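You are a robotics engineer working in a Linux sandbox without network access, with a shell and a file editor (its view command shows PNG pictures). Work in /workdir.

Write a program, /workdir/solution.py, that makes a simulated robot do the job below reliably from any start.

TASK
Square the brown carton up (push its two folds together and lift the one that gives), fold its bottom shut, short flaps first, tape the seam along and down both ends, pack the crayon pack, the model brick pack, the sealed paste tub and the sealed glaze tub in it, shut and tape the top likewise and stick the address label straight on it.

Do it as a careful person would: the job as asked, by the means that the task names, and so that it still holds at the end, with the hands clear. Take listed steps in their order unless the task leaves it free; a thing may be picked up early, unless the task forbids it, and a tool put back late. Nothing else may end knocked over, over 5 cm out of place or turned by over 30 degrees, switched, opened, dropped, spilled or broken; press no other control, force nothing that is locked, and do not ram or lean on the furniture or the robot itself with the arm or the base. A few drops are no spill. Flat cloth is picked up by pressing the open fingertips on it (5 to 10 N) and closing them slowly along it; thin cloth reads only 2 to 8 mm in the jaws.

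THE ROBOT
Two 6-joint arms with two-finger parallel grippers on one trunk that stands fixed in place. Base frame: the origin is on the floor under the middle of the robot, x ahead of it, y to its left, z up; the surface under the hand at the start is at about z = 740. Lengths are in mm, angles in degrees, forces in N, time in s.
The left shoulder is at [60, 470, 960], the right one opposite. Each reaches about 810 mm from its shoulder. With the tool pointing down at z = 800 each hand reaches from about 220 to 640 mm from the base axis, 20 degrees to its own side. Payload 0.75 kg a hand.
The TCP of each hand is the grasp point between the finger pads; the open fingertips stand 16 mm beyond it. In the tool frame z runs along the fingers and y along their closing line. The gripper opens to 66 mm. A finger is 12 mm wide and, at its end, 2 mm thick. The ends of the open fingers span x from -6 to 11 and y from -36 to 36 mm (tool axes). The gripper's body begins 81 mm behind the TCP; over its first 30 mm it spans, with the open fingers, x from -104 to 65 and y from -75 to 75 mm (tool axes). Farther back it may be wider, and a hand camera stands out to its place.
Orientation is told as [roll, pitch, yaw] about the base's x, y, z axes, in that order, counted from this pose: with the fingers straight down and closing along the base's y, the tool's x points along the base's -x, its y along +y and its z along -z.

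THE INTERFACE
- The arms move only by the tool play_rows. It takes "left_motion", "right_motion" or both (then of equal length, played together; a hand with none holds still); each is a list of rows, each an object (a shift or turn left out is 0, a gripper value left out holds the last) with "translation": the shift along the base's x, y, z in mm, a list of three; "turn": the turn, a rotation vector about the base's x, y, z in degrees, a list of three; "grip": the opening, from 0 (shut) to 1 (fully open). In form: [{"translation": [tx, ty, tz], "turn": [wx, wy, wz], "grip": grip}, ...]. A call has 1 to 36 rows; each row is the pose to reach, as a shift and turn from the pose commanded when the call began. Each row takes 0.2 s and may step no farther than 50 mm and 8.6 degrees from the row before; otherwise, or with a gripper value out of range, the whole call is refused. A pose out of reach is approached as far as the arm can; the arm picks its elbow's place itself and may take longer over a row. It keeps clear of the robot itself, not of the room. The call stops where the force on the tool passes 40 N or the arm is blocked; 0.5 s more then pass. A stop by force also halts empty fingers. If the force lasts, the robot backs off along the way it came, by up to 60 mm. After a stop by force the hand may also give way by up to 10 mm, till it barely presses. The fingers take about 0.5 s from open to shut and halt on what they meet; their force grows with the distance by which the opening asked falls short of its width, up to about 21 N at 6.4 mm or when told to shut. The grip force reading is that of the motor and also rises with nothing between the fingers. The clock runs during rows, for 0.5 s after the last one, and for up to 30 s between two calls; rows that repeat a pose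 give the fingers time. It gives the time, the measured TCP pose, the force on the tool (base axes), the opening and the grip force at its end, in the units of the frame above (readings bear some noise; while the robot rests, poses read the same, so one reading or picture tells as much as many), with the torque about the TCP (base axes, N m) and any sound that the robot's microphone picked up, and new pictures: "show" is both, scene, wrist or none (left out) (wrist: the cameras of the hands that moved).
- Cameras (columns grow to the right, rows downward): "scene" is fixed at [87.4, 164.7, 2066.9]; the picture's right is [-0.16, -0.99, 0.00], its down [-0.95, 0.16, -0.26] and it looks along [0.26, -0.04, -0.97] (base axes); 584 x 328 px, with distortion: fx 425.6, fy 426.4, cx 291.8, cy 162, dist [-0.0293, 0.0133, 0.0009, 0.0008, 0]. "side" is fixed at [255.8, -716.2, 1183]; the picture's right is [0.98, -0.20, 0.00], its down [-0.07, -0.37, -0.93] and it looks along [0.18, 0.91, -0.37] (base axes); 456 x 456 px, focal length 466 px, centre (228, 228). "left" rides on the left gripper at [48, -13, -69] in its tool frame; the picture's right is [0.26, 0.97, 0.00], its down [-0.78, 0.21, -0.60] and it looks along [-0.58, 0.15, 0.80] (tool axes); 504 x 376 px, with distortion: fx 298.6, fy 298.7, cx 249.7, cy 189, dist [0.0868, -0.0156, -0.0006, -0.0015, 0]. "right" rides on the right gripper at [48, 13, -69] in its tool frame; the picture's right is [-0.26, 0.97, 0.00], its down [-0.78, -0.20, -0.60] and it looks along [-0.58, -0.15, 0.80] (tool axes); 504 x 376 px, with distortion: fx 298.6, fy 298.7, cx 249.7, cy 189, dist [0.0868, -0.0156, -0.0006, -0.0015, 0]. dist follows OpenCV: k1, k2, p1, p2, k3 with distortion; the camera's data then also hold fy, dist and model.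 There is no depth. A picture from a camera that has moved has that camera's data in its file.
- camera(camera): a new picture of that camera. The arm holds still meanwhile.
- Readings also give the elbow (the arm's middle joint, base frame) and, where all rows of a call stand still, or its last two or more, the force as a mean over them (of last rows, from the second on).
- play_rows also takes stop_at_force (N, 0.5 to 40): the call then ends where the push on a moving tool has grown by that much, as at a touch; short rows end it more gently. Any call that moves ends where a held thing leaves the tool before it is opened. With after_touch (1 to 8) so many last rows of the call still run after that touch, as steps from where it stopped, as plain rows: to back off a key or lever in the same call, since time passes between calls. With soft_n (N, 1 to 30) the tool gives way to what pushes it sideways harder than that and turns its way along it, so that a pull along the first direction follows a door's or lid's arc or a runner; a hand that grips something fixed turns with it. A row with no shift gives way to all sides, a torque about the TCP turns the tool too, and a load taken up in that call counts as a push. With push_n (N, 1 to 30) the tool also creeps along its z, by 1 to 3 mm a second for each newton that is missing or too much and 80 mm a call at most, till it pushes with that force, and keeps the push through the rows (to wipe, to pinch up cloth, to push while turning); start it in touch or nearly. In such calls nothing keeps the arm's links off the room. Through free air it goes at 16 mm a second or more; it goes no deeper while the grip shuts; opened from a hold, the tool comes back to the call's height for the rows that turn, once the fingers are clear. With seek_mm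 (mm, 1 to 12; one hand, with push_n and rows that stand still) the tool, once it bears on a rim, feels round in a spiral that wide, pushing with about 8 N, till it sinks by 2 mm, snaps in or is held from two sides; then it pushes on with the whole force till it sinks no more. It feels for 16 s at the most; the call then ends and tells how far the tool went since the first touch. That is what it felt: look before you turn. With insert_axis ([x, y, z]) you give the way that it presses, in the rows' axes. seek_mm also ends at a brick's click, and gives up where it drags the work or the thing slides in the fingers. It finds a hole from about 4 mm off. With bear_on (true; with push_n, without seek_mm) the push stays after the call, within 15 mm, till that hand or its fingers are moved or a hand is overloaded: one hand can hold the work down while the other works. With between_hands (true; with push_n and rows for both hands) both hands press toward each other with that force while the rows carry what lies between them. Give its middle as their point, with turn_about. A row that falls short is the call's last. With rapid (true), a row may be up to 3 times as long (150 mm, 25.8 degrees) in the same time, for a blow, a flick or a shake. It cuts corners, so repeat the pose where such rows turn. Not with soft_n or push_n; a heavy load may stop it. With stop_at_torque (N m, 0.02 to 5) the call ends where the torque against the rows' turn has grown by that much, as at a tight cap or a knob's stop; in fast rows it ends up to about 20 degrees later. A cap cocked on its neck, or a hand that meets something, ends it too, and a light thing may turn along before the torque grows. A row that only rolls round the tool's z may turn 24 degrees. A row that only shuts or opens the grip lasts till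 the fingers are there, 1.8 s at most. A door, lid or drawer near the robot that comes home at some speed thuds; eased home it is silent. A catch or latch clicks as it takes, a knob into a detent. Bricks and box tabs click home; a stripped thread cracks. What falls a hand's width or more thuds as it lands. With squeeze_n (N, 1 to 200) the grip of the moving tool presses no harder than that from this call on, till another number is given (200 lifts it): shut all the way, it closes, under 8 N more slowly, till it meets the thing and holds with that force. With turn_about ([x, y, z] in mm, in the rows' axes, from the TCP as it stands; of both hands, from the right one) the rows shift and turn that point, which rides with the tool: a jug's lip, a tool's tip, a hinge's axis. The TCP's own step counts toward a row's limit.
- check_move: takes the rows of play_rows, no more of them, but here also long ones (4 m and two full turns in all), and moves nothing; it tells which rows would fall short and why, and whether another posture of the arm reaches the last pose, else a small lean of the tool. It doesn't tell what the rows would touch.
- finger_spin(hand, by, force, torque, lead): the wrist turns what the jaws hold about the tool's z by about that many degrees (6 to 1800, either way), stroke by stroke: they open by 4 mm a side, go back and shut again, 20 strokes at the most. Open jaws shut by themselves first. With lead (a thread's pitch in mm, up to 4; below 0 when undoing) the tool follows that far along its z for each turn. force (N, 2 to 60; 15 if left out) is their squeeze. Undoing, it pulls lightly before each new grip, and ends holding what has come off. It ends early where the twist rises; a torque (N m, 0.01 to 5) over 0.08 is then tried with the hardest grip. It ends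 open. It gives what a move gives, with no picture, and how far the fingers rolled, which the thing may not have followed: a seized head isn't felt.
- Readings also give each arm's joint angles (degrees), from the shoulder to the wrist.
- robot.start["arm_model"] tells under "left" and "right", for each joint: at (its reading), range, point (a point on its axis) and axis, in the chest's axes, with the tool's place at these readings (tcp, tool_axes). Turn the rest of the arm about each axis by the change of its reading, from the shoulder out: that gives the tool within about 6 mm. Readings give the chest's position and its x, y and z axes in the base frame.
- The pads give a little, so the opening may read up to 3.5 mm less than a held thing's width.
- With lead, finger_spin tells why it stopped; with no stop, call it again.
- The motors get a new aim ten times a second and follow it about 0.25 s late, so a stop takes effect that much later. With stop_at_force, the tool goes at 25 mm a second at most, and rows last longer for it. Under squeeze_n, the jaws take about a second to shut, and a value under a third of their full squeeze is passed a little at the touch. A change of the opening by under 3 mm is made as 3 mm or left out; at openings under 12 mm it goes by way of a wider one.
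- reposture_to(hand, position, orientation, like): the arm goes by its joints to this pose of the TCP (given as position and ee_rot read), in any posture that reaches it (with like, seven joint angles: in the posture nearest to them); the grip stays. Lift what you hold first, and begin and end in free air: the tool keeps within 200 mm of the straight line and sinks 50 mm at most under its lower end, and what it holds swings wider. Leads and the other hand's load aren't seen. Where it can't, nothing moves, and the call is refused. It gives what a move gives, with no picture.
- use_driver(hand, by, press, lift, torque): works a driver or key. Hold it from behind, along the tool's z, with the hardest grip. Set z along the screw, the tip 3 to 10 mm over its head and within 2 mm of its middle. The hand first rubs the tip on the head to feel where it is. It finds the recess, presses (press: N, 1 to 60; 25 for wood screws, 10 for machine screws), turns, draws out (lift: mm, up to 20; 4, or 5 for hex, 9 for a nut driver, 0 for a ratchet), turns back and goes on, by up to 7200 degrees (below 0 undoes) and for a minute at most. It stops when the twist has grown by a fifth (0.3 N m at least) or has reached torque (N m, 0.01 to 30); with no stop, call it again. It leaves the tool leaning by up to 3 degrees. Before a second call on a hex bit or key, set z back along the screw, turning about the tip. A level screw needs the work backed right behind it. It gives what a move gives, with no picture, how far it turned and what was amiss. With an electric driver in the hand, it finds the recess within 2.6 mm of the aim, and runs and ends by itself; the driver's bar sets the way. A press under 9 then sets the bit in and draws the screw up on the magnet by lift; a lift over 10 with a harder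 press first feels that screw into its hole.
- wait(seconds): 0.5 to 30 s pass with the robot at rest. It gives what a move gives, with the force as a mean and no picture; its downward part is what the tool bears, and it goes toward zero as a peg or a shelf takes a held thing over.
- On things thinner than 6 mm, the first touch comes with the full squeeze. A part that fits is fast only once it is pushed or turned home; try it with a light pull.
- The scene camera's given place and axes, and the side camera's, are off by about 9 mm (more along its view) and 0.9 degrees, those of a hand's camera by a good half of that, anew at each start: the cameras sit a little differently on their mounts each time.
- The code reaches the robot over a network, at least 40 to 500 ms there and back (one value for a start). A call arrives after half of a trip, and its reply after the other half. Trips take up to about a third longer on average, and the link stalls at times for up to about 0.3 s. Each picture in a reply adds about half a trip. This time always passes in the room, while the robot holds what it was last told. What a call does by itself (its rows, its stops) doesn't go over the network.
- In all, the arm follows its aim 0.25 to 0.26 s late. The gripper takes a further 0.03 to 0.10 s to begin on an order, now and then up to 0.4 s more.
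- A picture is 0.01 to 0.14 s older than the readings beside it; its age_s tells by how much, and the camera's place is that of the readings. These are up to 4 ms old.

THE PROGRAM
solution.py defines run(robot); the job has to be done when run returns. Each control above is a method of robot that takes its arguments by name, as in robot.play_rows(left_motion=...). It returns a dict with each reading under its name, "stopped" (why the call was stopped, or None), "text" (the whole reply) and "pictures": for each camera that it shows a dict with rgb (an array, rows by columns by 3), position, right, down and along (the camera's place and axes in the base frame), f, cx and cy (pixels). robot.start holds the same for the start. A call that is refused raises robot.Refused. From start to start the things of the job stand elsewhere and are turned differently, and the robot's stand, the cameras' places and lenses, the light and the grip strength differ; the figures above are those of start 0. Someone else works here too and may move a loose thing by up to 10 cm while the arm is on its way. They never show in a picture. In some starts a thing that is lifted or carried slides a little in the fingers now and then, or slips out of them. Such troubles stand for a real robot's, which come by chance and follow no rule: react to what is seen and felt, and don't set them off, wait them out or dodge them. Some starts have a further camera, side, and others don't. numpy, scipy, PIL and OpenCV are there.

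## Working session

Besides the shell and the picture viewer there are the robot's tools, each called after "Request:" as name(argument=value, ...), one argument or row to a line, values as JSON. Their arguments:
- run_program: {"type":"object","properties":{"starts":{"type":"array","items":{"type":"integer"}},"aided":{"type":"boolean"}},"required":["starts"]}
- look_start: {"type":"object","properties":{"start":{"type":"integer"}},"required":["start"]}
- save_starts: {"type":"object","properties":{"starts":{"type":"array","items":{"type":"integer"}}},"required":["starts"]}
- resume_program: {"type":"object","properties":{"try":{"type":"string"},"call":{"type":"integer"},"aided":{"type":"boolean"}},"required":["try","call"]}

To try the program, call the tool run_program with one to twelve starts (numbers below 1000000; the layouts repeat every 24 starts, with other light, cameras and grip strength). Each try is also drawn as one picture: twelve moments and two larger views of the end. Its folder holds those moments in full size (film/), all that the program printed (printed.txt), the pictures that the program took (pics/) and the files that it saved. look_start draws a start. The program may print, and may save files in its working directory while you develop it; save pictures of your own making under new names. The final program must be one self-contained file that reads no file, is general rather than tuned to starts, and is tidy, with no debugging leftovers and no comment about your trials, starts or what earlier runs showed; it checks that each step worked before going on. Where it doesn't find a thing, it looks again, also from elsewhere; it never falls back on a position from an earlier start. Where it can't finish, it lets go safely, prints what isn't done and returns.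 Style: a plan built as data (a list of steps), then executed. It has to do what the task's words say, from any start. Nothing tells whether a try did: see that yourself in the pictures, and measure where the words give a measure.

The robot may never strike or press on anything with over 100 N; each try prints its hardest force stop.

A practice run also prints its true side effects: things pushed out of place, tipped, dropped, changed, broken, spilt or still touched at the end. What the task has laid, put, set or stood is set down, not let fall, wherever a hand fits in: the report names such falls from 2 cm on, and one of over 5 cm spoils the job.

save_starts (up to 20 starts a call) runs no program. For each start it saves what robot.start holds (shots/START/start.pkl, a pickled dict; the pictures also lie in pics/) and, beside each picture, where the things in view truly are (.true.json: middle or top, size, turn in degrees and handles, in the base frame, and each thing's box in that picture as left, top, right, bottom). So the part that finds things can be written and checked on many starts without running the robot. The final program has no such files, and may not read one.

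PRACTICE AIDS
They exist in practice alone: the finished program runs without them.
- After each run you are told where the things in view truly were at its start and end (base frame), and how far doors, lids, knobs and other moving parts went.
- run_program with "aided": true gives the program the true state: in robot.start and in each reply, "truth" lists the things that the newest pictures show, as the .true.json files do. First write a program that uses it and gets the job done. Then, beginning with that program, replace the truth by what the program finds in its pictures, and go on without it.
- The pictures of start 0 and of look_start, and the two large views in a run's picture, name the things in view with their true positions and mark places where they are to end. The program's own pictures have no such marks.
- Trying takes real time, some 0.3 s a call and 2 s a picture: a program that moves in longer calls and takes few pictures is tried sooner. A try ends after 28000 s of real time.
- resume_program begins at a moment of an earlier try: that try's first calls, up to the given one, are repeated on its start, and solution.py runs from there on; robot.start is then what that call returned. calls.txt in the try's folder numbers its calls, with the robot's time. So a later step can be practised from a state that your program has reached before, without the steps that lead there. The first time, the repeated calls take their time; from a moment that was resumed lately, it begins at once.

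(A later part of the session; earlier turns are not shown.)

```bash
cd /workdir; cat src/world.py src/moves.py src/plan.py
```

```text
from things import *

# ---------------------------------------------------------------- keeping clear

FINGER = A([(14.5, -.5, 6, 1.6, 1.5), (11, -1.2, 6.3, 2.6, 2.3), (6, -2.3, 6.6, 4, 3.2), (0, -3.5, 7, 5.5, 4.2), (-9, -5.3, 7.5, 7.8, 5.5),
            (-20, -7.5, 8.3, 10.5, 7), (-33, -8, 9, 13, 10), (-49, -9, 9, 15, 13), (-67, -10, 10, 16, 15)])
BODY = A([(0, y, -96, 17) for y in range(-60, 61, 20)] + [(50, y, -82, 18) for y in (-8, 8)]
         + [(35, 0, -108, 22), (-45, 0, -112, 27), (-82, 0, -112, 28), (0, 0, -125, 36), (0, 0, -160, 36), (0, 0, -200, 42)], float)


def finger_balls(gap):
    return A([(x, side * (gap / 2 + y), z, r) for z, *xs, y, r in FINGER for x in xs for side in (-1, 1)])


def balls(arm, q, gap, fingers=True, load=True):
    """The arm, its hand and what that holds, as balls: middles and radii."""
    tool, elbow, wrist, joints = arm.chain(q + arm.error[:6])
    hand = np.vstack([BODY] + [finger_balls(gap)] * fingers + [arm.carried] * load)
    bend = arm.shoulder + turn(joints[1] * -11.3) @ (elbow - arm.shoulder) * .95
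    links = [elbow + (wrist - elbow) * k / 6 for k in range(6)] + [bend + (arm.shoulder - bend) * k / 5 for k in range(4)]
    return arm.base(arm.error)(np.vstack([tool(hand[:, :3]), links])), np.r_[hand[:, 3], [36] * len(links)]


class Space:
    """What one arm has to keep clear of."""

    def __init__(self, arm, blocks, other=None, gap=None):
        self.arm, self.gap = arm, arm.gap if gap is None else gap
        self.middles = A([b.pose.p for b in blocks])
        self.axes = A([b.pose.R for b in blocks])
        self.halves = A([b.size / 2 for b in blocks])
        self.other = other

    def to_blocks(self, points):
        over = np.abs((points - self.middles[:, None]) @ self.axes) - self.halves[:, None]
        return np.linalg.norm(np.maximum(over, 0), axis=2) + np.minimum(over.max(2), 0)

    def distances(self, q, fingers=True):
        points, radii = balls(self.arm, q, self.gap, fingers)
        found = (self.to_blocks(points) - radii).min(1)
        if self.other is None:
            return found
        return np.r_[found, (np.linalg.norm(points[:, None] - self.other[0], axis=2) - self.other[1] - radii[:, None]).min()]

    def clearance(self, q, fingers=True):
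        return self.distances(q, fingers).min()

    def clearance_of(self, pose, gap):
        """That of the fingers alone, at this pose of the hand."""
        fingers = finger_balls(gap)
        return (self.to_blocks(pose(fingers[:, :3])) - fingers[:, 3]).min()

    def free(self, a, b, need):
        """Whether the straight way in joint space keeps the clearance that need asks for."""
        reach = np.abs(b - a) @ [12, 12, 9, 4, 4.5, 2]
        done = 0.0
        while done < 1:
            q = a + (b - a) * done
            spare = self.clearance(q) - need(q)
            if spare < 0:
                return False
            done += max(spare, 6) / max(reach, 1)
        return True

    def route(self, start, goal, margin=25):
        """Joint angles to pass through, found by growing a tree from either end."""
        weight = A([3, 3, 2, .7, 1, .5])
        ends = [(q, self.clearance(q) - 1.5, self.arm.fk(q).p) for q in (start, goal)]

        def need(q):
            p = self.arm.fk(q).p
            return min([margin] + [c + .12 * np.linalg.norm(p - at) for _, c, at in ends])

        if self.free(start, goal, need):
            return [goal]
        chance = np.random.default_rng(0)
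        trees = [[(start, None)], [(goal, None)]]
        for i in range(1500):
            aim = np.clip(start + (goal - start) * chance.random() + chance.normal(size=6) * (15 + i / 8) * A([.6, .6, .6, 1, 1, 1]), *(LIMITS + [4, -4]).T)
            tips = []
            for tree in trees:
                near = min(tree, key=lambda node: np.linalg.norm((node[0] - aim) * weight))
                for share in (1, .4, .15):
                    q = near[0] + (aim - near[0]) * share
                    if self.free(near[0], q, need):
                        tree.append((q, near))
                        tips += tree[-1:] if share == 1 else []
                        break
            if len(tips) == 2:
                way = branch(tips[0])[::-1] + branch(tips[1])[1:]
                short = [0]
                while short[-1] < len(way) - 1:
                    short.append(next(k for k in range(len(way) - 1, short[-1], -1) if k == short[-1] + 1 or self.free(way[short[-1]], way[k], need)))
                return [way[k] for k in short[1:]]
        raise Unreachable(f'no free way for the {self.arm.name} arm')


def branch(node):
    return [node[0]] + branch(node[1]) if node else []
from world import *

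# ---------------------------------------------------------------- the manoeuvres, as lists of moves in the frame of what they work on


class Move:
    """Poses, forces and openings for the left and the right hand; None leaves one as it is."""

    def __init__(self, poses, push=(None, None), gaps=(None, None), **how):
        self.poses, self.push, self.gaps, self.how = poses, push, gaps, how


def one(side, pose, push=None, gap=None, **how):
    return Move(*[(None, value) if side > 0 else (value, None) for value in (pose, push, gap)], **how)


def both(pose, push=None, gap=None, right=None, **how):
    """The left hand's move, and the same turned half round for the right hand."""
    return Move((pose, Pose(R=rz(180)) @ (right or pose)), (push, None if push is None else rz(180) @ push), (gap, gap), **how)


def each(left, right):
    """The left hand's part of some moves, together with the right hand's part of others."""
    return [Move((a.poses[0], b.poses[1]), (a.push[0], b.push[1]), a.gaps, **a.how) for a, b in zip(left, right)]


def cos(angle):
    return np.cos(np.radians(angle))


def stride(first, last, most):
    return np.linspace(first, last, int(abs(last - first) / most) + 2)[1:]


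LEFT, RIGHT, NONE, SQUARE = -1, 1, np.zeros(3), Carton(Pose())


def on_flap(wall, angle, out, reach):
    return SQUARE.flap(wall, 'top', angle)([0, out, reach])


def into_flap(wall, angle):
    return -SQUARE.flap(wall, 'top', angle).R[:, 1]


def finger_at(place, R, toward, gap, x=2.8):
    """The pose that brings the end of one finger, the one on the side toward, to this place."""
    return tip_at(place, R, x, np.sign(R[:, 1] @ toward) * gap / 2)


def press_flat(height, force=0.0, **how):
    """Frame: on the table under the flat carton's middle, x toward its top flaps."""
    hands = [tip_at([-35, y, z + height], tilt(bearing, 12), 7.7) for y, z, bearing in ((125, 9, -45), (-125, 12.4, 45))]
    return Move(hands, (-force * Z,) * 2, (50, 50), **how)


def crack_moves():
    """Frame: on the table under the middle of the lying front wall. One hand pins that wall's flap, the other lifts the fold."""
    def pin(inward, z, lean=38):
        return finger_at([inward - 126.6, -25, z], tilt(-10, lean, 90), -Z, 5.6)

    def fold(opening, inward, under):
        return finger_at(A([-100, -110, BOARD]) + rx(-opening) @ [0, inward - 146.6, -under], tilt(65, 40, 90), -Z, 71.6)

    crack = [Move((pin(-8, 90), fold(2, -12, 3.3) + 90 * Z), gaps=(0, 66)),
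             Move((pin(-8, 20), fold(2, -12, 3.3) + 15 * Z)),
             Move((pin(-8, 5), fold(2, -10, 7)), speed=25, settle=True),
             one(LEFT, pin(3, 4.5), speed=15), one(LEFT, pin(3, 2), -15 * Z, speed=15, hold=1),
             one(RIGHT, fold(2, 12, 7.5), speed=15)]
    crack += [one(RIGHT, fold(a, 15, 7.5), speed=25) for a in (6, 12, 20, 30)]
    widen = [one(LEFT, pin(12, 2, 48), -12 * Z, speed=20), one(LEFT, pin(12, 2, 48), -28 * Z, hold=1)]
    widen += [one(RIGHT, fold(a, 20, 5), speed=45) for a in range(40, 111, 10)] + [one(RIGHT, fold(110, 20, 5), hold=10)]
    widen += [one(RIGHT, fold(a, 20, 5)) for a in range(95, 34, -15)]
    leave = [Move((pin(12, 7, 48), fold(35, -15, 15)), (NONE, None)), Move((pin(-30, 20, 45), fold(35, -30, 15) + [-15, 0, 45]))]
    return crack, widen, leave


def pinch(flap, lean, roll):
    return flap @ Pose([0, 0, FLAP - 15], ry(180 + lean) @ rz(roll))


def hook_moves(carton):
    """World frame. Takes the lying carton by its upper bottom flap, rocking it up on the far ends of its flaps."""
    pivot, axis = Pose(carton.flap('front', 'top')([0, BOARD / 2, FLAP])), carton.pose.R[:, 0]
    grips = {a: pivot @ Pose(R=turn(axis * a)) @ pivot.inv() @ pinch(carton.flap('back', 'bottom'), 33, 0) for a in range(0, 29, 7)}
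    path = [Pose(grip.p, grips[28].R) + 15 * (1 - a / 28) * Z for a, grip in grips.items()]
    moves = [one(RIGHT, path[0] @ Pose([0, 0, -50]), gap=60), one(RIGHT, path[0], speed=50)]
    return moves + [one(RIGHT, pose, gap=gap) for pose, gap in zip(path[1:], (52, 44, 36, 30))] + [one(RIGHT, path[-1], gap=0, hold=4)]


def shear_moves(opening, held):
    """Frame: the middle of the hanging carton, which stays there; held is the right hand's pose on the far wall."""
    def hands(angle, out):
        carton = Carton(Pose(), angle)
        push = tip_at(carton.flap('left', 'top', 3)([0, out, 30]), tilt(180 + .8 * max(0, 70 - angle), 30, 180))
        return push, carton.wall('front') @ held

    start = [Move((hands(opening, 35)[0], None), gaps=(0, None)), Move((hands(opening, 12)[0], None))]
    push = [Move(hands(angle, 4)) for angle in stride(opening, 30, 12)]
    back = [Move(hands(angle, 4 if angle < 90 else 12)) for angle in stride(30, 90, 12)]
    return start + push, back + [Move((hands(90, 45)[0] + 30 * Z, None))]


def carry_moves(carton, goal, wall, lean, roll):
    """World frame."""
    start, end = (pinch(c.flap(wall, 'top'), lean, roll) for c in (carton, carton.at(goal)))
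    take = [one(RIGHT, start @ Pose([0, 0, -45]), gap=30), one(RIGHT, start, speed=50, settle=True), one(RIGHT, start, gap=0, hold=4)]
    bring = [one(RIGHT, start + 3 * Z), one(RIGHT, end + 3 * Z, speed=50), one(RIGHT, end, settle=True)]
    return take + bring + [one(RIGHT, end, gap=30, hold=3), one(RIGHT, end @ Pose([0, 0, -55]))]


def short_moves(start=0.0):
    def at(angle, out=4):
        return tip_at(on_flap('left', angle, out, 60 if angle < 80 else 52), tilt(180, 22, 180))

    moves = [both(at(start, 30), gap=60), both(at(start, 14), settle=True)]
    moves += [both(at(a), 7 * into_flap('left', a), speed=50) for a in stride(start + 5, 115, 20)]
    return moves + [both(at(70), NONE, speed=50), both(at(45, 8)), both(at(40, 8) + 25 * Z)]


def crease_moves():
    """Each hand straddles an end wall and squeezes its flap flat against it, so that the flap stays down afterwards."""
    def at(depth, gap, **how):
        hands = [finger_at(on_flap('left', 0, BOARD / 2, -depth), tilt(180, 24, roll), X, 16) for roll in (-90, 90)]
        return both(hands[0], None, gap, hands[1], **how)

    squeeze = [at(37, gap, hold=2) for gap in (46, 34, 24)] + [at(37, 16, hold=18), at(37, 60, hold=3)]
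    return [at(-70, 60), at(-35, 60, settle=True), at(37, 60, speed=30)] + squeeze + [at(-80, 60)]


def on_long_flap(angle, out, reach):
    return tip_at(on_flap('back', angle, out, reach) + (28 - 41 * cos(angle) ** 2) * X, tilt(180, 38 + 8 * cos(angle), -25 * cos(angle)))


def long_moves(start=0.0):
    moves = [both(on_long_flap(start, 24, 72), gap=0), both(on_long_flap(start, 18, 70), settle=True)]
    moves += [both(on_long_flap(a, 9 * cos(a) + 1, 62 - a / 8), (7 - 2.5 * cos(a)) * into_flap('back', a), speed=40) for a in stride(start, 90, 15)]
    return moves + [both(on_long_flap(92, 1, 50), -11 * Z, hold=20)]


def seam_moves():
    """While the right hand keeps the far flap down, the left one lets go and comes back astride the seam."""
    def astride(angle):
        return finger_at(on_flap('back', angle, BOARD / 2, 42) + 72 * X, tilt(180, 25), Y, 69, 7.7)

    off = [tip_at(on_flap('back', a, 6, 58) + 28 * X, tilt(180, 38)) for a in (65, 40, 20)]
    let_go = [one(LEFT, pose, NONE, speed=50) for pose in off + [off[-1] + [50, 10, 35]]]
    hold = [one(LEFT, astride(25) + 25 * Z, gap=66), one(LEFT, astride(25) + 4 * Z, settle=True)]
    hold += [one(LEFT, astride(a), -3 * k * Z, speed=30) for k, a in enumerate((45, 60, 75, 90), 1)] + [one(LEFT, astride(90), -24 * Z, hold=1)]
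    leave = [one(RIGHT, Pose(R=rz(180)) @ on_long_flap(92, 1, 50) + [-40, 0, 40], NONE)]
    return let_go, hold + leave, [one(LEFT, astride(90) + [10, 0, 40], NONE, speed=40)]


def corner_moves():
    """The left hand holds the carton down beside the gun's lane."""
    def at(z, back=0):
        return tip_at([55, -56, TOP + z], tilt(139, 62), 7.7) @ Pose([0, 0, -back])

    hold = [one(LEFT, at(25, 70), gap=0), one(LEFT, at(12), settle=True), one(LEFT, at(0), -14 * Z, speed=20), one(LEFT, at(0), -26 * Z, hold=1)]
    return hold, [one(LEFT, at(25, 60), NONE, speed=40)]


GUN_GRIP = tip_at([-184.5, 33.5, -24.5], ry(9) @ DOWN @ rz(180))
HANGING_GRIP = Pose(GUN_GRIP.p, ry(-7) @ GUN_GRIP.R)
GUN_BALLS = A([(0, 0, z, 14) for z in (-18, 0, 18)] + [(-14, 22, z, 9) for z in (-20, 0, 20)] + [(-45, 12, 0, 30)]
              + [(*point, 32) for point in ring(30, 0, ROLL, 6)] + [(a, 33.5, 0, 19) for a in (-180, -215, -250, -280)], float)
END, DROP = LENGTH / 2 + 12, -46


def roll(grip, along, z, lean, push=None, steer=0, **how):
    """The roller's middle to a place on the seam's line, with the handle leaning ahead by lean."""
    gun = Pose([along, 0, TOP + z], rx(steer) @ ry(lean) @ np.column_stack([-Z, -X, Y]))
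    return one(RIGHT, gun @ grip, push, **how)


def tape_moves(grip):
    """Its stages: near the first end, up that and to the middle of the top, on and down the second end, and away."""
    near = [roll(grip, -175, 30, -45), roll(grip, -160, 18, -55, settle=True), roll(grip, -END - 14, DROP, -55, settle=True)]
    first = [roll(grip, -END, DROP, -55, force * X, speed=15, hold=2) for force in (0, 3, 5, 7)]
    first += [roll(grip, -END, z, lean, 7 * X, speed=20) for z, lean in ((-37, -57), (-27, -60), (-16, -63), (-6, -66), (2, -68))]
    first += [roll(grip, -LENGTH / 2 - 12 * cos(a), 12 * cos(90 - a), lean, push, speed=15)
              for a, lean, push in ((30, -62, 7 * X), (60, -45, 5 * X), (90, -25, 3 * X - 6 * Z))]
    top = [roll(grip, along, 12, lean, X - force * Z, speed=25) for along, lean, force in
           ((-108, -5, 12), (-98, 1, 17), (-70, 1, 18), (-30, 8, 20), (20, 10, 20), (60, 12, 20), (92, 16, 18), (108, 30, 10))]
    first, second = first + top[:3], top[3:]
    second += [roll(grip, END, 9, 38, X - 3 * Z, speed=15), roll(grip, END + 8, -1, 48, NONE, speed=20), roll(grip, END + 6, -8, 78)]
    second += [roll(grip, END, -8, 78, -force * X, speed=15, hold=1) for force in (3, 7)]
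    second += [roll(grip, END, z, lean, -7 * X, steer, speed=20, spin=12) for z, lean, steer in ((-20, 78, 2), (-34, 77, 4), (DROP, 76, 6))]
    cut = [roll(grip, END + 2, DROP, lean, -3 * X, max(0, lean - 50) / 4, speed=20, spin=10) for lean in (60, 50, 44, 38, 32, 26)]
    away = [roll(grip, END + 25, DROP + 5, 30, NONE, speed=30), roll(grip, END + 25, 30, 30), roll(grip, 0, 80, 0)]
    return near, first, second, cut, away


def tumble_moves(carton, goal, hold):
    """World frame. Both hands clamp the end walls at hold and give the carton a quarter turn about its long axis."""
    up = unit((carton.pose.R[2] + goal.R[2]) * [0, 1, 1])

    def clamp(pose, out=0, force=0, **how):
        hands = []
        for end in (1, -1):
            R = axes(-end * X * cos(9) - up * cos(81), np.cross(up, X))
            hands.append(pose @ tip_at([end * (LENGTH / 2 + out), *hold], R @ rz(180 * (R[:, 0] @ up > 0)), 7.7))
        return Move(hands, (-force * pose.R[:, 0], force * pose.R[:, 0]), (50, 50), **how)

    middle = Pose([0, *hold])
    poses = [(carton.pose @ middle).toward(goal @ middle, share) @ middle.inv() for share in np.linspace(0, 1, 7)]
    poses = [pose + max(0, TABLE + 11 - carton.at(pose).corners[:, 2].min()) * Z for pose in poses]
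    moves = [clamp(carton.pose, 25), clamp(carton.pose, 3, settle=True), clamp(carton.pose, 0, 7, speed=20)]
    return moves + [clamp(pose, 0, 7) for pose in poses] + [clamp(goal + -Z, 0, 7, speed=25), clamp(goal, 25, speed=30)]


def spread_moves(start, peak):
    def at(angle, inward=0, reach=62):
        return tip_at(on_flap('back', angle, -4.5 - inward, reach) + 15 * X, tilt(180, 30))

    moves = [both(at(start, 12, 100), gap=0), both(at(start, 12), settle=True)]
    moves += [both(at(a), -6 * into_flap('back', a), speed=40) for a in np.linspace(start, peak, 9)[1:]]
    eased = at(max(peak, -65), 14) if peak < -65 else at(start, 12)
    return moves + [both(at(peak), hold=15), both(eased, NONE, speed=40), both(eased + 80 * Z)]


def raise_moves(start, peak):
    def at(angle, out=0, up=0):
        R = tilt(180, 30)
        return finger_at(on_flap('back', angle, BOARD / 2, FLAP) + [20 + max(angle, 0) / 4, out, up] + 12 * R[:, 2], R, Y, 44)

    moves = [both(at(start, 9, 45), gap=44), both(at(start, 9), settle=True), both(at(start), speed=20)]
    moves += [both(at(a), -6 * Y, speed=40) for a in np.linspace(start, peak, 8)[1:]]
    return moves + [both(at(peak - 35), NONE, speed=40), both(at(peak - 35, 0, 50))]


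def peel_moves():
    """Frame: the label's middle on its feeder, x toward the feeder's back."""
    def at(inward, z=0, tip=75):
        return tip_at([inward - 57, 0, z], tilt(0, tip, 90))

    reach = [one(LEFT, at(-45, 70), gap=30), one(LEFT, at(-30, 3)), one(LEFT, at(-8), settle=True), one(LEFT, at(17), speed=25, settle=True), one(LEFT, at(17), gap=0, hold=4)]
    return reach, [one(LEFT, at(0, 6), speed=15), one(LEFT, at(-30, 15), speed=20), one(LEFT, at(-100, 60), speed=40), one(LEFT, at(-100, 150, 65), speed=40)]


LABEL_BALLS = A([(x, y, z, 12) for x in (-26, 2, 30) for y, z in ((0, 30), (-5, 60), (-14, 90), (-22, 105))], float)
LABEL_SIDE = 36


def label_moves(slip=Pose()):
    """The left hand lays the label along the near flap; the right one pins its free end, then presses it on all over."""
    def laying(along, z):
        return tip_at([along, LABEL_SIDE, TOP + z], tilt(180, 65, 90)) @ slip.inv()

    def dab(along, z, push=None, **how):
        return one(RIGHT, tip_at([along, LABEL_SIDE, TOP + z], tilt(0, 22), 7.7), push, **how)

    lay = [one(LEFT, laying(18, 110)), one(LEFT, laying(18, 85), settle=True)]
    lay += [one(LEFT, laying(*at), speed=25) for at in ((18, 62), (26, 45), (36, 25), (40, 10), (40, 4))]
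    pin = [dab(-42, 50, gap=40), dab(-42, 10, settle=True), dab(-42, 0, speed=15), dab(-42, 0, -8 * Z, hold=2)]
    pin += [one(LEFT, laying(40, 7), gap=8, hold=3), one(LEFT, laying(62, 8), speed=15), one(LEFT, laying(110, 12), speed=30), one(LEFT, laying(170, 60))]
    press = [dab(-42, 12, NONE, speed=30)]
    for along in (-21, 0, 22, 46):
        press += [dab(along, 8), dab(along, 0, -8 * Z, speed=15, hold=2), dab(along, 12, NONE, speed=30)]
    return lay, pin, press + [dab(20, 80)]
from job import *

# ---------------------------------------------------------------- the plan


def shut_and_tape(end):
    return [(f'fold the short {end} flaps', [('stand_long_flaps',), ('bring_to_work',), ('stand_long_flaps',), ('fold_short_flaps',)]),
            (f'shut and tape the {end}', [('fold_long_flaps',), ('fetch_gun',), ('tape',), ('put_back', 'tape gun'), ('check_tape',)])]


PLAN = [('get ready', [('calibrate',), ('survey',)]),
        ('square the carton up', [('line_up',), ('open_up',), ('square_up',)]),
        *shut_and_tape('bottom'),
        ('turn the carton over', [('turn_over',), ('spread_long_flaps',)]),
        *[(f'pack the {name}', [('pack', name)]) for name in ITEMS],
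        *shut_and_tape('top'),
        ('stick the label on', [('peel_label',), ('stick_label',)]),
        ('get the label straight', [('check_label',)]),
        ('clear the hands', [('park',)])]
TRIES = 4


def attempt(job, steps):
    """Works through some steps, and tells whether all of them succeeded."""
    for name, *arguments in steps:
        try:
            job.step(name, *arguments)
        except (Failed, job.robot.Refused) as trouble:
            print(f'{name}: {trouble}')
            return False
    return True


def carry_out(job, plan):
    for number, (_, steps) in enumerate(plan):
        if not any(attempt(job, [('recover',)] * (again > 0) + steps) for again in range(TRIES)):
            any(attempt(job, [('clear_hands',)]) for _ in range(TRIES))
            print('Not done:', '; '.join(what for what, _ in plan[number:]))
            return
    print('The carton is packed, taped and labelled.')


def run(robot):
    carry_out(Job(robot), PLAN)
```

```bash
cd /workdir; sed -n 1,290p src/job.py
```

```text
from find import *

# ---------------------------------------------------------------- the steps of the job

NEAR_EDGE, FAR_EDGE = 330, 612
STANDING, UPRIGHT = TABLE + 50.6 + FLAP, TABLE + TOP
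HANGING = STANDING + 22
# The height at which each thing is gripped, and its place in the carton: along, across, and turned by.
# The tall ones stand in the middle, clear of the short flaps' swing.
SPOTS = {'crayon pack': (20, 55, 5, 0), 'model brick pack': (30, -25, -31, 90), 'paste tub': (36, -25, 41, 0), 'glaze tub': (35, 32, -47, 0)}


def upright(x, y, bearing, z):
    return Pose([x, y, z], rz(bearing))


def lying(frame, opening):
    """The carton with its front wall on the table at frame."""
    carton = Carton(frame @ Pose(R=np.column_stack([Y, Z, X])), opening)
    return carton.at(carton.pose + (frame([0, 0, BOARD]) - carton.wall('front').p))


def under(carton):
    return Pose([*carton.wall('front').p[:2], TABLE], rz(bearing_of(carton.pose.R[:, 2])))


def on_side(pose):
    return Pose([pose.p[0], pose.p[1] + 20, TABLE + WIDTH / 2], rz(bearing_of(pose.R[:, 0]) - 9) @ rx(90))


def gun_in_hand(grip):
    """Its balls, its load and its roller, in the tool's axes."""
    gun = grip.inv()
    return np.column_stack([gun(GUN_BALLS[:, :3]), GUN_BALLS[:, 3]]), (.3, gun([-110, 35, 0])), gun.p


def choose(first, spread, margins, enough=12, count=260):
    """The place near first whose least margin is greatest; margins yields them for a place."""
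    best = (-np.inf, None)
    for change in np.random.default_rng(4).normal(size=(count, len(first))) * np.linspace(0, 1.3, count)[:, None] ** .6:
        least, cost = enough, np.linalg.norm(change)
        for margin in margins(*(first + change * spread)) if enough - cost > best[0] else [-np.inf]:
            least = min(least, margin)
            if least - cost <= best[0]:
                break
        else:
            best = (least - cost, first + change * spread, least)
    return best[1:]


class Job(Finder):
    def __init__(self, robot):
        super().__init__(robot)
        self.packed, self.grips = {}, {}

    def step(self, name, *arguments):
        getattr(self, name)(*arguments)

    def paths(self, frame, moves):
        paths = {arm: [(frame @ m.poses[k], m.gaps[k]) for m in moves if m.poses[k]] for k, arm in enumerate(self.arms)}
        return {arm: ([pose for pose, _ in paths[arm]], paths[arm][0][1]) for arm in (self.R, self.L) if paths[arm]}

    def approach(self, frame, moves, extra=()):
        for arm, (path, gap) in self.paths(frame, moves).items():
            if moves[0].poses[self.arms.index(arm)]:
                self.travel(arm, path, gap, extra)

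    def perform(self, frame, moves):
        for move in moves:
            how = dict({'speed': 60}, **move.how)
            settle = how.pop('settle', False)
            paths = {arm: frame @ pose for arm, pose in zip(self.arms, move.poses) if pose}
            self.move(paths, forces={arm: frame.R @ f for arm, f in zip(self.arms, move.push) if f is not None},
                      grips={arm: gap for arm, gap in zip(self.arms, move.gaps) if gap is not None}, **how)
            if settle:
                self.settle(*paths)

    def do(self, frame, moves, extra=()):
        self.approach(frame, moves, extra)
        self.perform(frame, moves[1:])

    def pause(self, seconds):
        self.read(self.robot.wait(seconds=seconds))

    def ease(self, frame, moves, carried=None, without=None):
        """How well the arms can make these moves: the least room of the joints (degrees) or clearance (2 mm)."""
        least = np.inf
        blocks = self.obstacles(without)
        for arm, (path, _) in self.paths(frame, moves).items():
            tracks = postures(arm, path, False)
            if not tracks:
                return -50
            track = max(tracks, key=lambda t: min(map(room, t)))
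            own, arm.carried = arm.carried, arm.carried if carried is None else A(carried).reshape(-1, 4)
            space = Space(arm, blocks)
            bends, elbow = track[:, 4] * np.sign(track[0, 4]), track[:, 2].min()
            least = min(least, *map(room, track), bends.min(), *(space.clearance(q, False) / 2 + 2 for q in track), elbow - 58 if without else elbow / 2 - 10)
            arm.carried = own
        return least

    def leeway(self, *cartons):
        """How far they keep from the other things, on the same scale."""
        points = np.vstack([block.rim() for blocks in self.things.values() for block in blocks])
        gaps = [block.distance(points) for carton in cartons for block in carton.blocks().values()]
        return (min(gaps) if min(gaps) > 3 else min(carton.footprint.distance(points) for carton in cartons)) / 2 + 2

    # ---- squaring up

    def line_up(self):
        """Drags the flat carton to where both hands can work on it."""
        def margins(x, y, yaw):
            frame = Pose([x, y, TABLE], rz(yaw))
            yield frame([-126.6, -25, 0])[0] - NEAR_EDGE + 6
            yield farthest - lying(frame, 2).corners[:, 0].max() + 12
            yield self.leeway(lying(frame, 2), lying(frame, 110))
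            yield self.ease(frame, sum(crack_moves(), []))
            yield self.ease(Pose(), hook_moves(lying(frame, 55)))

        if self.carton.opening > 40:
            return
        farthest = max(FAR_EDGE, self.carton.corners[:, 0].max())
        for attempt in range(4):
            now = under(self.see_carton(spread=(5, 5, 2), opening=1))
            (x, y, yaw), least = choose(A([max(now.p[0], 472), now.p[1], 0]), [12, 12, 4], margins, 10)
            if min(margins(*now.p[:2], bearing_of(now.R[:, 0]))) > least - 2 - attempt:
                return
            start, goal = (frame @ Pose([0, -75, 0]) for frame in (now, Pose([x, y, TABLE], rz(yaw))))
            ways = [[start.toward(goal, share) + bow * np.sin(share * np.pi) * Y for share in (.15, .3, .5, .75, 1)] for bow in (0, 12, -12, 25, -25)]
            way = max(ways, key=lambda way: min(8, self.leeway(*(lying(frame @ Pose([0, 75, 0]), 2) for frame in way[:-1]))))
            self.do(start, [press_flat(90), press_flat(6, settle=True), press_flat(0, speed=20), press_flat(0, 8)])
            for frame in way:
                self.perform(frame, [press_flat(0, 8, speed=40, spin=12)])
            self.perform(goal, [press_flat(6, speed=30), press_flat(70)])
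            self.carton = lying(goal @ Pose([0, 75, 0]), 2)
        raise Failed('the flat carton does not get to a good place')

    def open_up(self):
        if self.carton.opening > 40:
            return
        frame = under(self.carton)
        crack, widen, leave = crack_moves()
        self.do(frame, crack)
        flat, views = self.carton, [self.overview(), self.view(self.R)]
        fits = [self.fit_carton(views, flat.opened(a), [5, 8, 3], 5) for a in (4, 26)]
        self.note('crack', *[(round(c.opening), round(f.found), f.shown) for c, f in fits])
        if best_fit(fits)[0].opening < 15:
            raise Failed('the fold has not given')
        self.perform(frame, widen + leave)
        self.carton = self.carton.opened(55)
        if self.see_carton(opening=10).opening < 40:
            raise Failed('the carton has not opened')

    def take_up(self):
        """The right hand takes the carton by a long bottom flap and holds it bottom up."""
        R, carton = self.R, self.carton
        if carton.pose.R[2, 2] > .5:
            self.do(Pose(), carry_moves(carton, carton.pose, 'front', 33, 180)[:3])
        else:
            self.do(Pose(), hook_moves(carton))
            carton = carton.at(R.target @ pinch(carton.flap('back', 'bottom'), 33, 0).inv() @ carton.pose).turned_over()
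        held = R.target.inv() @ carton.pose
        points = held(carton.pose.inv()(carton.hull.rim(45)))
        R.take('carton', np.column_stack([points, [4] * len(points)]))
        self.check_hold(R, BOARD)
        self.move({R: R.target + 40 * Z})
        self.carton = carton.at(R.target @ held)
        self.go(R, R.ik((self.shearing_place() + 25 * Z) @ held.inv(), A([0, 0, 0, R.goal[3], 60, R.goal[5]])))
        R.take('carton')
        self.carton = carton.at(R.pose @ held)
        self.check_hold(R, BOARD)
        self.see_carton(spread=(8, 8, 4, 8, 3, 3), opening=6)

    def shearing_place(self):
        def margins(x, y):
            frame = upright(x, y, 90, HANGING)
            yield self.leeway(Carton(frame, opening), Carton(frame, 45))
            yield self.ease(frame, sum(shear_moves(opening, wall), []), ())
            yield x - NEAR_EDGE - 70

        opening, wall = self.carton.opening, self.carton.wall('front').inv() @ self.R.target
        return upright(*choose(A([420, -75]), [15, 25], margins)[0], 90, HANGING)

    def bring_held(self, goal, **how):
        self.move({self.R: goal @ self.carton.pose.inv() @ self.R.target}, **how)
        self.carton = self.carton.at(goal)

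    def square_up(self):
        """Shears the hanging carton beyond square until it stays square, and stands it where it is to be shut."""
        self.take_up()
        frame = self.shearing_place()
        for _ in range(4):
            self.bring_held(frame, speed=40)
            push, back = shear_moves(self.carton.opening, self.carton.wall('front').inv() @ self.R.target)
            self.do(frame, push)
            self.pause(14)
            self.perform(frame, back)
            self.carton = Carton(frame)
            if self.see_carton(spread=(6, 6, 3, 5, 2, 2), opening=6).opening < 93:
                break
        self.park(self.L)
        self.set_carton_down(self.working_place(STANDING)[0])
        if abs(self.see_carton(opening=4).opening - 90) > 4:
            raise Failed('the carton is not square')

    def set_carton_down(self, place):
        R = self.R
        self.bring_held(upright(*place, HANGING), speed=60)
        self.settle(R)
        self.bring_held(upright(*place, STANDING), speed=25)
        R.take(None)
        self.grip({R: 30})
        self.move({R: R.target @ Pose([0, 0, -60])})

    # ---- shutting and taping the end that is up

    def work_margins(self, x, y, bearing, z):
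        frame = upright(x, y, bearing, z)
        yield self.leeway(self.carton.at(frame)) - 4
        yield self.ease(frame, short_moves()) + 3
        yield self.ease(frame, sum(tape_moves(HANGING_GRIP), []), gun_in_hand(HANGING_GRIP)[0], 'tape gun')
        yield self.ease(frame, long_moves() + sum(seam_moves(), [])) + 3
        yield self.ease(frame, crease_moves())
        yield self.ease(frame, sum(corner_moves(), []))
        if frame.p[2] > UPRIGHT + 20:
            yield self.ease(Pose(), tumble_moves(self.carton.at(frame), on_side(frame), (35, 0)))

    def carry(self, goal):
        """Takes the open carton by a long flap and sets it at goal."""
        ways = [carry_moves(self.carton, goal, *grip) for grip in (('front', 30, 180), ('back', -30, 0))]
        self.do(Pose(), max(ways, key=lambda moves: min(20, self.ease(Pose(), moves))))
        self.carton = self.carton.at(goal)

    def working_place(self, z):
        return choose(A([412, -127, 114.5]), [12, 16, 3], lambda *place: self.work_margins(*place, z), 8)

    def bring_to_work(self):
        if self.carton.pose.p[2] > UPRIGHT + 20 and self.carton.angles(SHORT).min() < 48 and abs(self.carton.opening - 90) > 4:
            self.square_up()
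        place, least = self.working_place(self.carton.pose.p[2])
        for attempt in range(4):
            pose = self.carton.pose
            if min(self.work_margins(*pose.p[:2], bearing_of(pose.R[:, 0]), pose.p[2])) > least - 2 - attempt:
                return
            self.carry(upright(*place, pose.p[2]))
            self.see_carton(LONG)
        raise Failed('the carton does not get to a good place')

    def stand_long_flaps(self):
        """Gets them upright or a little outward, clear of the short ones' way."""
        peaks = A([25.0, 25.0])
        for _ in range(5):
            angles = self.carton.angles(LONG)[::-1]
            if angles.max() > 3:
                self.do(self.carton.pose, each(*(spread_moves(a, min(a - 8, -30)) for a in angles)))
                self.carton.set(LONG, -12)
            elif angles.min() < -28:
                self.do(self.carton.pose, each(*(raise_moves(a, peak if a < -20 else a + 20) for a, peak in zip(angles, peaks))))
                self.carton.set(LONG, -15)
                peaks += 8
            else:
                return
            self.see_carton(LONG)
        raise Failed('the long flaps do not stand up')

    def fold_short_flaps(self):
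        for _ in range(4):
            angles = self.carton.angles(SHORT)
            if angles.min() > 85:
                return
            if angles.min() < 48:
                self.do(self.carton.pose, short_moves(max(0, angles.min() - 10)))
                self.carton.set(SHORT, 68)
            else:
                self.do(self.carton.pose, crease_moves())
                self.carton.set(SHORT, 93)
            self.see_carton(WALLS)
        raise Failed('the short flaps do not stay down')

    def fold_long_flaps(self):
        """It ends with the left hand holding both down."""
        carton = self.carton
        self.do(carton.pose, long_moves(carton.angles(LONG).min() - 2))
        let_go, hold, _ = seam_moves()
        self.perform(carton.pose, let_go)
        carton.set(['front'], 90)
        carton.set(['back'], 90 if self.taped else 45)
        carton = self.see_carton(['back'], (8, 8, 3))
        self.do(carton.pose, hold)
        carton.set(WALLS, 90)
        if self.see_carton(LONG, (6, 6, 3)).angles(LONG).min() < 82:
```

```bash
cd /workdir; sed -n 290,540p src/job.py
```

```text
        if self.see_carton(LONG, (6, 6, 3)).angles(LONG).min() < 82:
            raise Failed('the long flaps do not stay down')
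        self.carton.set(LONG, 90)

    def fetch_gun(self):
        R = self.R
        gun = self.find('tape gun')
        twists = [Pose(GUN_GRIP.p, rz(a)) @ Pose(-GUN_GRIP.p) for a in (0, 3, -3, 6, -6, 9, -9)]
        twist = max(twists, key=lambda t: min(4, self.ease(gun @ t, [one(RIGHT, GUN_GRIP + k * Z) for k in (90, 0)])))
        self.travel(R, [gun @ twist @ GUN_GRIP + k * Z for k in (75, 0)], 56)
        self.settle(R)
        self.places['tape gun'] = self.confirm('tape gun', R) @ twist
        hand = self.places['tape gun'] @ GUN_GRIP
        self.move({R: hand + 12 * Z}, speed=60)
        self.settle(R)
        self.move({R: hand}, speed=25)
        self.grip({R: 0}, hold=5)
        if not 15 < R.gap < 24:
            raise Failed('the hand has missed the handle')
        del self.things['tape gun']
        self.hold_gun(HANGING_GRIP)
        self.move({R: hand + 90 * Z}, speed=60)

    def hold_gun(self, grip):
        self.grips['tape gun'] = grip
        self.R.take('tape gun', *gun_in_hand(grip))

    def measure_gun(self):
        grip, fit = self.gun_grip(self.grips['tape gun'])
        if fit.share < .3:
            raise Failed('the gun does not show in the hand')
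        self.hold_gun(grip)
        return tape_moves(grip)

    def tape(self):
        frame = self.carton.pose
        stages = tape_moves(self.grips['tape gun'])
        self.approach(frame, sum(stages, []))
        self.perform(frame, self.measure_gun()[0][1:2])
        near, first, second, cut, away = self.measure_gun()
        self.perform(frame, near[2:] + first)
        self.taped = True
        hold, leave = corner_moves()
        self.perform(frame, seam_moves()[2])
        self.do(frame, hold)
        self.perform(frame, second)
        for move in cut:
            self.perform(frame, [move])
            if 'snap' in self.sounds:
                break
        self.perform(frame, away[:1] + leave)
        self.park(self.L)
        self.perform(frame, away[1:])

    def put_back(self, name):
        arm, pose = next(arm for arm in self.arms if arm.holds == name), self.places[name]
        hand = pose @ self.grips[name]
        self.travel(arm, [hand + 80 * Z, hand])
        self.move({arm: hand + 25 * Z}, speed=50)
        self.move({arm: hand}, speed=20)
        arm.take(None)
        self.grip({arm: min(66, arm.gap + 30)})
        self.move({arm: hand + 110 * Z})
        self.know(name, pose)

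    def check_tape(self):
        frame = self.see_carton().pose
        stations = [frame @ Pose([along, 0, TOP]) for along in range(-104, 105, 16)]
        stations += [frame @ Pose([end * LENGTH / 2, 0, TOP - down], ry(end * 90)) for end in (-1, 1) for down in (12, 22, 32)]
        covers = []
        for aside in (0, 25, -25):
            for arm in self.arms:
                end = frame([-arm.side * LENGTH / 2, 0, TOP - 10])
                covers.append(list(self.tape_cover(self.look(arm, end, bearing_of(end - frame.p) + aside, 45, 260), stations)))
            best = [max((c for c in column if c is not None), default=None) for column in zip(*covers)]
            self.note('tape', [None if b is None else round(b, 2) for b in best])
            if None not in best:
                break
        if any(cover is not None and cover < .25 for cover in best):
            raise Failed('the tape does not cover the seam and both ends')

    # ---- turning over and packing

    def turn_over(self):
        if not self.taped:
            return
        if self.carton.pose.R[2, 2] > .5:
            half = on_side(self.carton.pose)
            self.do(Pose(), tumble_moves(self.carton, half, (35, 0)))
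            self.carton = self.carton.at(half)
            self.see_carton()

        def margins(x, y, bearing):
            goal = upright(x, y, bearing, UPRIGHT) @ Pose(R=rx(180))
            yield self.leeway(self.carton.at(goal))
            yield self.carton.at(goal).hull.distance(grippers) / 2 + 2
            yield self.ease(Pose(), tumble_moves(self.carton, goal, (35, -40)))
            yield self.ease(upright(x, y, bearing, UPRIGHT), spread_moves(0, -115) + [one(LEFT, tip_at([-22, -25, -35], DOWN @ rz(90)))]) + 2

        grippers = np.vstack([self.places[name]([[0, y, 100] for y in (-78, 0, 78)]) for name in ITEMS if 'pack' in name])
        goal = upright(*choose(A([375, -8, 95]), [8, 10, 3], margins)[0], UPRIGHT) @ Pose(R=rx(180))
        self.do(Pose(), tumble_moves(self.carton, goal, (35, -40)))
        self.carton, self.taped = self.carton.at(goal).turned_over(), False
        self.see_carton(WALLS)

    def spread_long_flaps(self):
        for _ in range(3):
            angles = self.carton.angles(LONG)[::-1]
            if angles.max() < -52:
                return
            self.do(self.carton.pose, each(*(spread_moves(a, -115) for a in angles)))
            self.carton.set(LONG, -66)
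            self.see_carton(LONG)
        raise Failed('the long flaps do not stay spread')

    def plan_packing(self, name, foot):
        """The grip that leaves most room for taking the thing and putting it in: that room, its pose on the foot, and the foot at both ends."""
        (length, width, _), (height, *place, yaw) = THINGS[name].size, SPOTS[name]
        turns = [Pose(R=rz(a)) for a in range(0, 360, 180 if length > width else 15)]
        packed = [block for other, pose in self.packed.items() for block in THINGS[other].blocks(self.carton.pose @ pose)]
        space, inside, found = self.space(self.L, width + 10), Space(self.L, packed + [self.carton.blocks()[wall] for wall in WALLS]), []

        def worth(hand, *heights):
            return max([min(*map(room, t), *(space.clearance(q, False) for q in t)) for t in postures(self.L, [hand + z * Z for z in heights], False)], default=-99)

        for pitch in (-24, -18, -9, 0, 9, 18):
            for along in np.unique(np.linspace(width - length, length - width, 5) / 2):
                grip = tip_at([along, 0, height], ry(pitch) @ DOWN) @ Pose([0, 0, 10])
                picks = [(min(worth(pose @ grip, 60, 0), space.clearance_of(pose @ grip, 66) + 12), pose) for pose in (foot @ t for t in turns)]
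                puts = [(min(worth(hand, 130, 60, 0), inside.clearance_of(hand, width) + 6), pose)
                        for pose in (Pose([*place, FLOOR], rz(yaw)) @ t for t in turns) for hand in [self.carton.pose @ pose @ grip]]
                pick, put = (max(choices, key=lambda choice: choice[0]) for choices in (picks, puts))
                found.append((min(pick[0], put[0], 12) - abs(along) * .05 - abs(pitch) * .03, grip, pick[1], put[1]))
        return max(found, key=lambda choice: choice[0])

    def pack(self, name):
        if name in self.grips and self.note_packed(name):
            return
        L, (length, width, height) = self.L, THINGS[name].size
        middle, pose = Pose(height / 2 * Z), self.find(name)
        blocks = self.things.pop(name)
        worth, grip, foot, spot = self.plan_packing(name, pose @ middle.inv())
        self.note('packing', worth, turn_of(grip.R @ DOWN), grip.p, spot.p, bearing_of(spot.R[:, 0]))
        if worth < -3:
            raise Failed(f'there is no room to pack the {name}')
        self.travel(L, [foot @ grip + 55 * Z, foot @ grip], 66, blocks)
        self.settle(L)
        foot = self.confirm(name, L) @ pose.inv() @ foot
        self.move({L: foot @ grip + (height - grip([2.8, 0, 16])[2] + 5) * Z})
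        self.settle(L)
        self.move({L: foot @ grip}, speed=40)
        self.grip({L: 0}, hold=5)
        middles = grip.inv()([[x, 0, height / 2] for x in np.linspace(width - length, length - width, 3) / 2])
        self.places[name], self.grips[name] = foot @ middle, middle.inv() @ grip
        L.take(name, np.column_stack([middles, [np.hypot(width, height) / 2] * 3]), (.1, middles[1]))
        self.move({L: foot @ grip + 70 * Z}, speed=60)
        self.check_hold(L, width)
        hand = self.carton.pose @ spot @ grip
        self.travel(L, [hand + 135 * Z, hand])
        self.check_hold(L, width)
        self.view(L)
        self.move({L: hand + 45 * Z}, speed=60)
        self.settle(L)
        self.move({L: hand + -Z}, speed=30, persist=0)
        L.take(None)
        self.grip({L: width + 6})
        self.move({L: hand + 135 * Z}, speed=60)
        self.see_carton()
        if not self.note_packed(name):
            raise Failed(f'the {name} is not in the carton')

    def note_packed(self, name):
        pose = self.see_in_carton(name)
        if pose:
            self.packed[name] = pose
        return pose

    def check_hold(self, arm, width):
        if not max(.8, width - 6) < arm.gap < width + 3:
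            raise Failed(f'the {arm.holds} is not in the hand')

    # ---- the label

    def peel_label(self):
        if self.L.holds:
            return
        reach, pull = peel_moves()
        frame = self.find('label')
        self.approach(frame, reach + pull)
        self.settle(self.L)
        self.confirm('label', self.L)
        self.perform(frame, reach[1:] + pull)
        self.grips['label'] = reach[-1].poses[0]
        self.L.take('label', LABEL_BALLS)

    def stick_label(self):
        L, frame = self.L, self.see_carton().pose
        self.do(frame, label_moves()[0][:2])
        slip, fit = self.label_slip(self.look(self.R, L.pose([0, -10, 60]), bearing_of(-frame.R[:, 0]), 45, 300))
        if fit.share < .5:
            L.take(None)
            raise Failed('the label is not in the hand')
        lay, pin, press = label_moves(slip)
        self.perform(frame, lay[1:])
        L.take(None)
        self.do(frame, pin)
        self.park(L)
        self.perform(frame, press)

    def check_label(self):
        frame = self.see_carton().pose
        view = self.look(self.R, frame([0, LABEL_SIDE, TOP]), rise=75, distance=280)
        pose, _ = STUCK_LABEL.spot(view, frame.p, 110, Pose((frame.p[2] + TOP) * Z))
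        pose, fit = STUCK_LABEL.fit([view], pose, [4, 4, 4])
        pose = frame.inv() @ pose
        self.note('label', pose.p, wrap(bearing_of(pose.R[:, 0]), 180), fit.share)
        if fit.share < .5 or abs(wrap(bearing_of(pose.R[:, 0]), 180)) > 6 or abs(pose.p[1]) > 44:
            raise Failed('the label does not lie straight on the top')

    # ---- after a mishap

    def withdraw(self, arm):
        """Out of whatever the hand is at, with what it means to hold."""
        if arm.holds != 'label' and arm.gap < 1:
            arm.take(None)
        if arm.holds == 'carton':
            return self.set_carton_down([*self.carton.pose.p[:2], 90])
        if not arm.holds and 1 < arm.gap < 40:
            self.grip({arm: min(66, arm.gap + 30)}, forces={arm: NONE})
        way = Z if arm.holds else -arm.target.R[:, 2]
        for length in (70, 35, 10):
            if self.carton and self.carton.hull.distance(balls(arm, arm.goal, arm.gap)[0]) < 30:
                try:
                    return self.move({arm: arm.target + length * way}, forces={arm: NONE}, speed=40)
                except Unreachable:
                    continue

    def clear_hands(self, keep=()):
        for arm in (self.R, self.L):
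            self.withdraw(arm)
        self.park()
        for arm in self.arms:
            if arm.holds and arm.holds not in keep:
                self.put_back(arm.holds)
        self.park()

    def recover(self):
        self.clear_hands(keep=['label'])
        if self.carton:
            self.see_carton(WALLS if self.carton.pose.R[2, 2] > .5 else (), opening=10)
```

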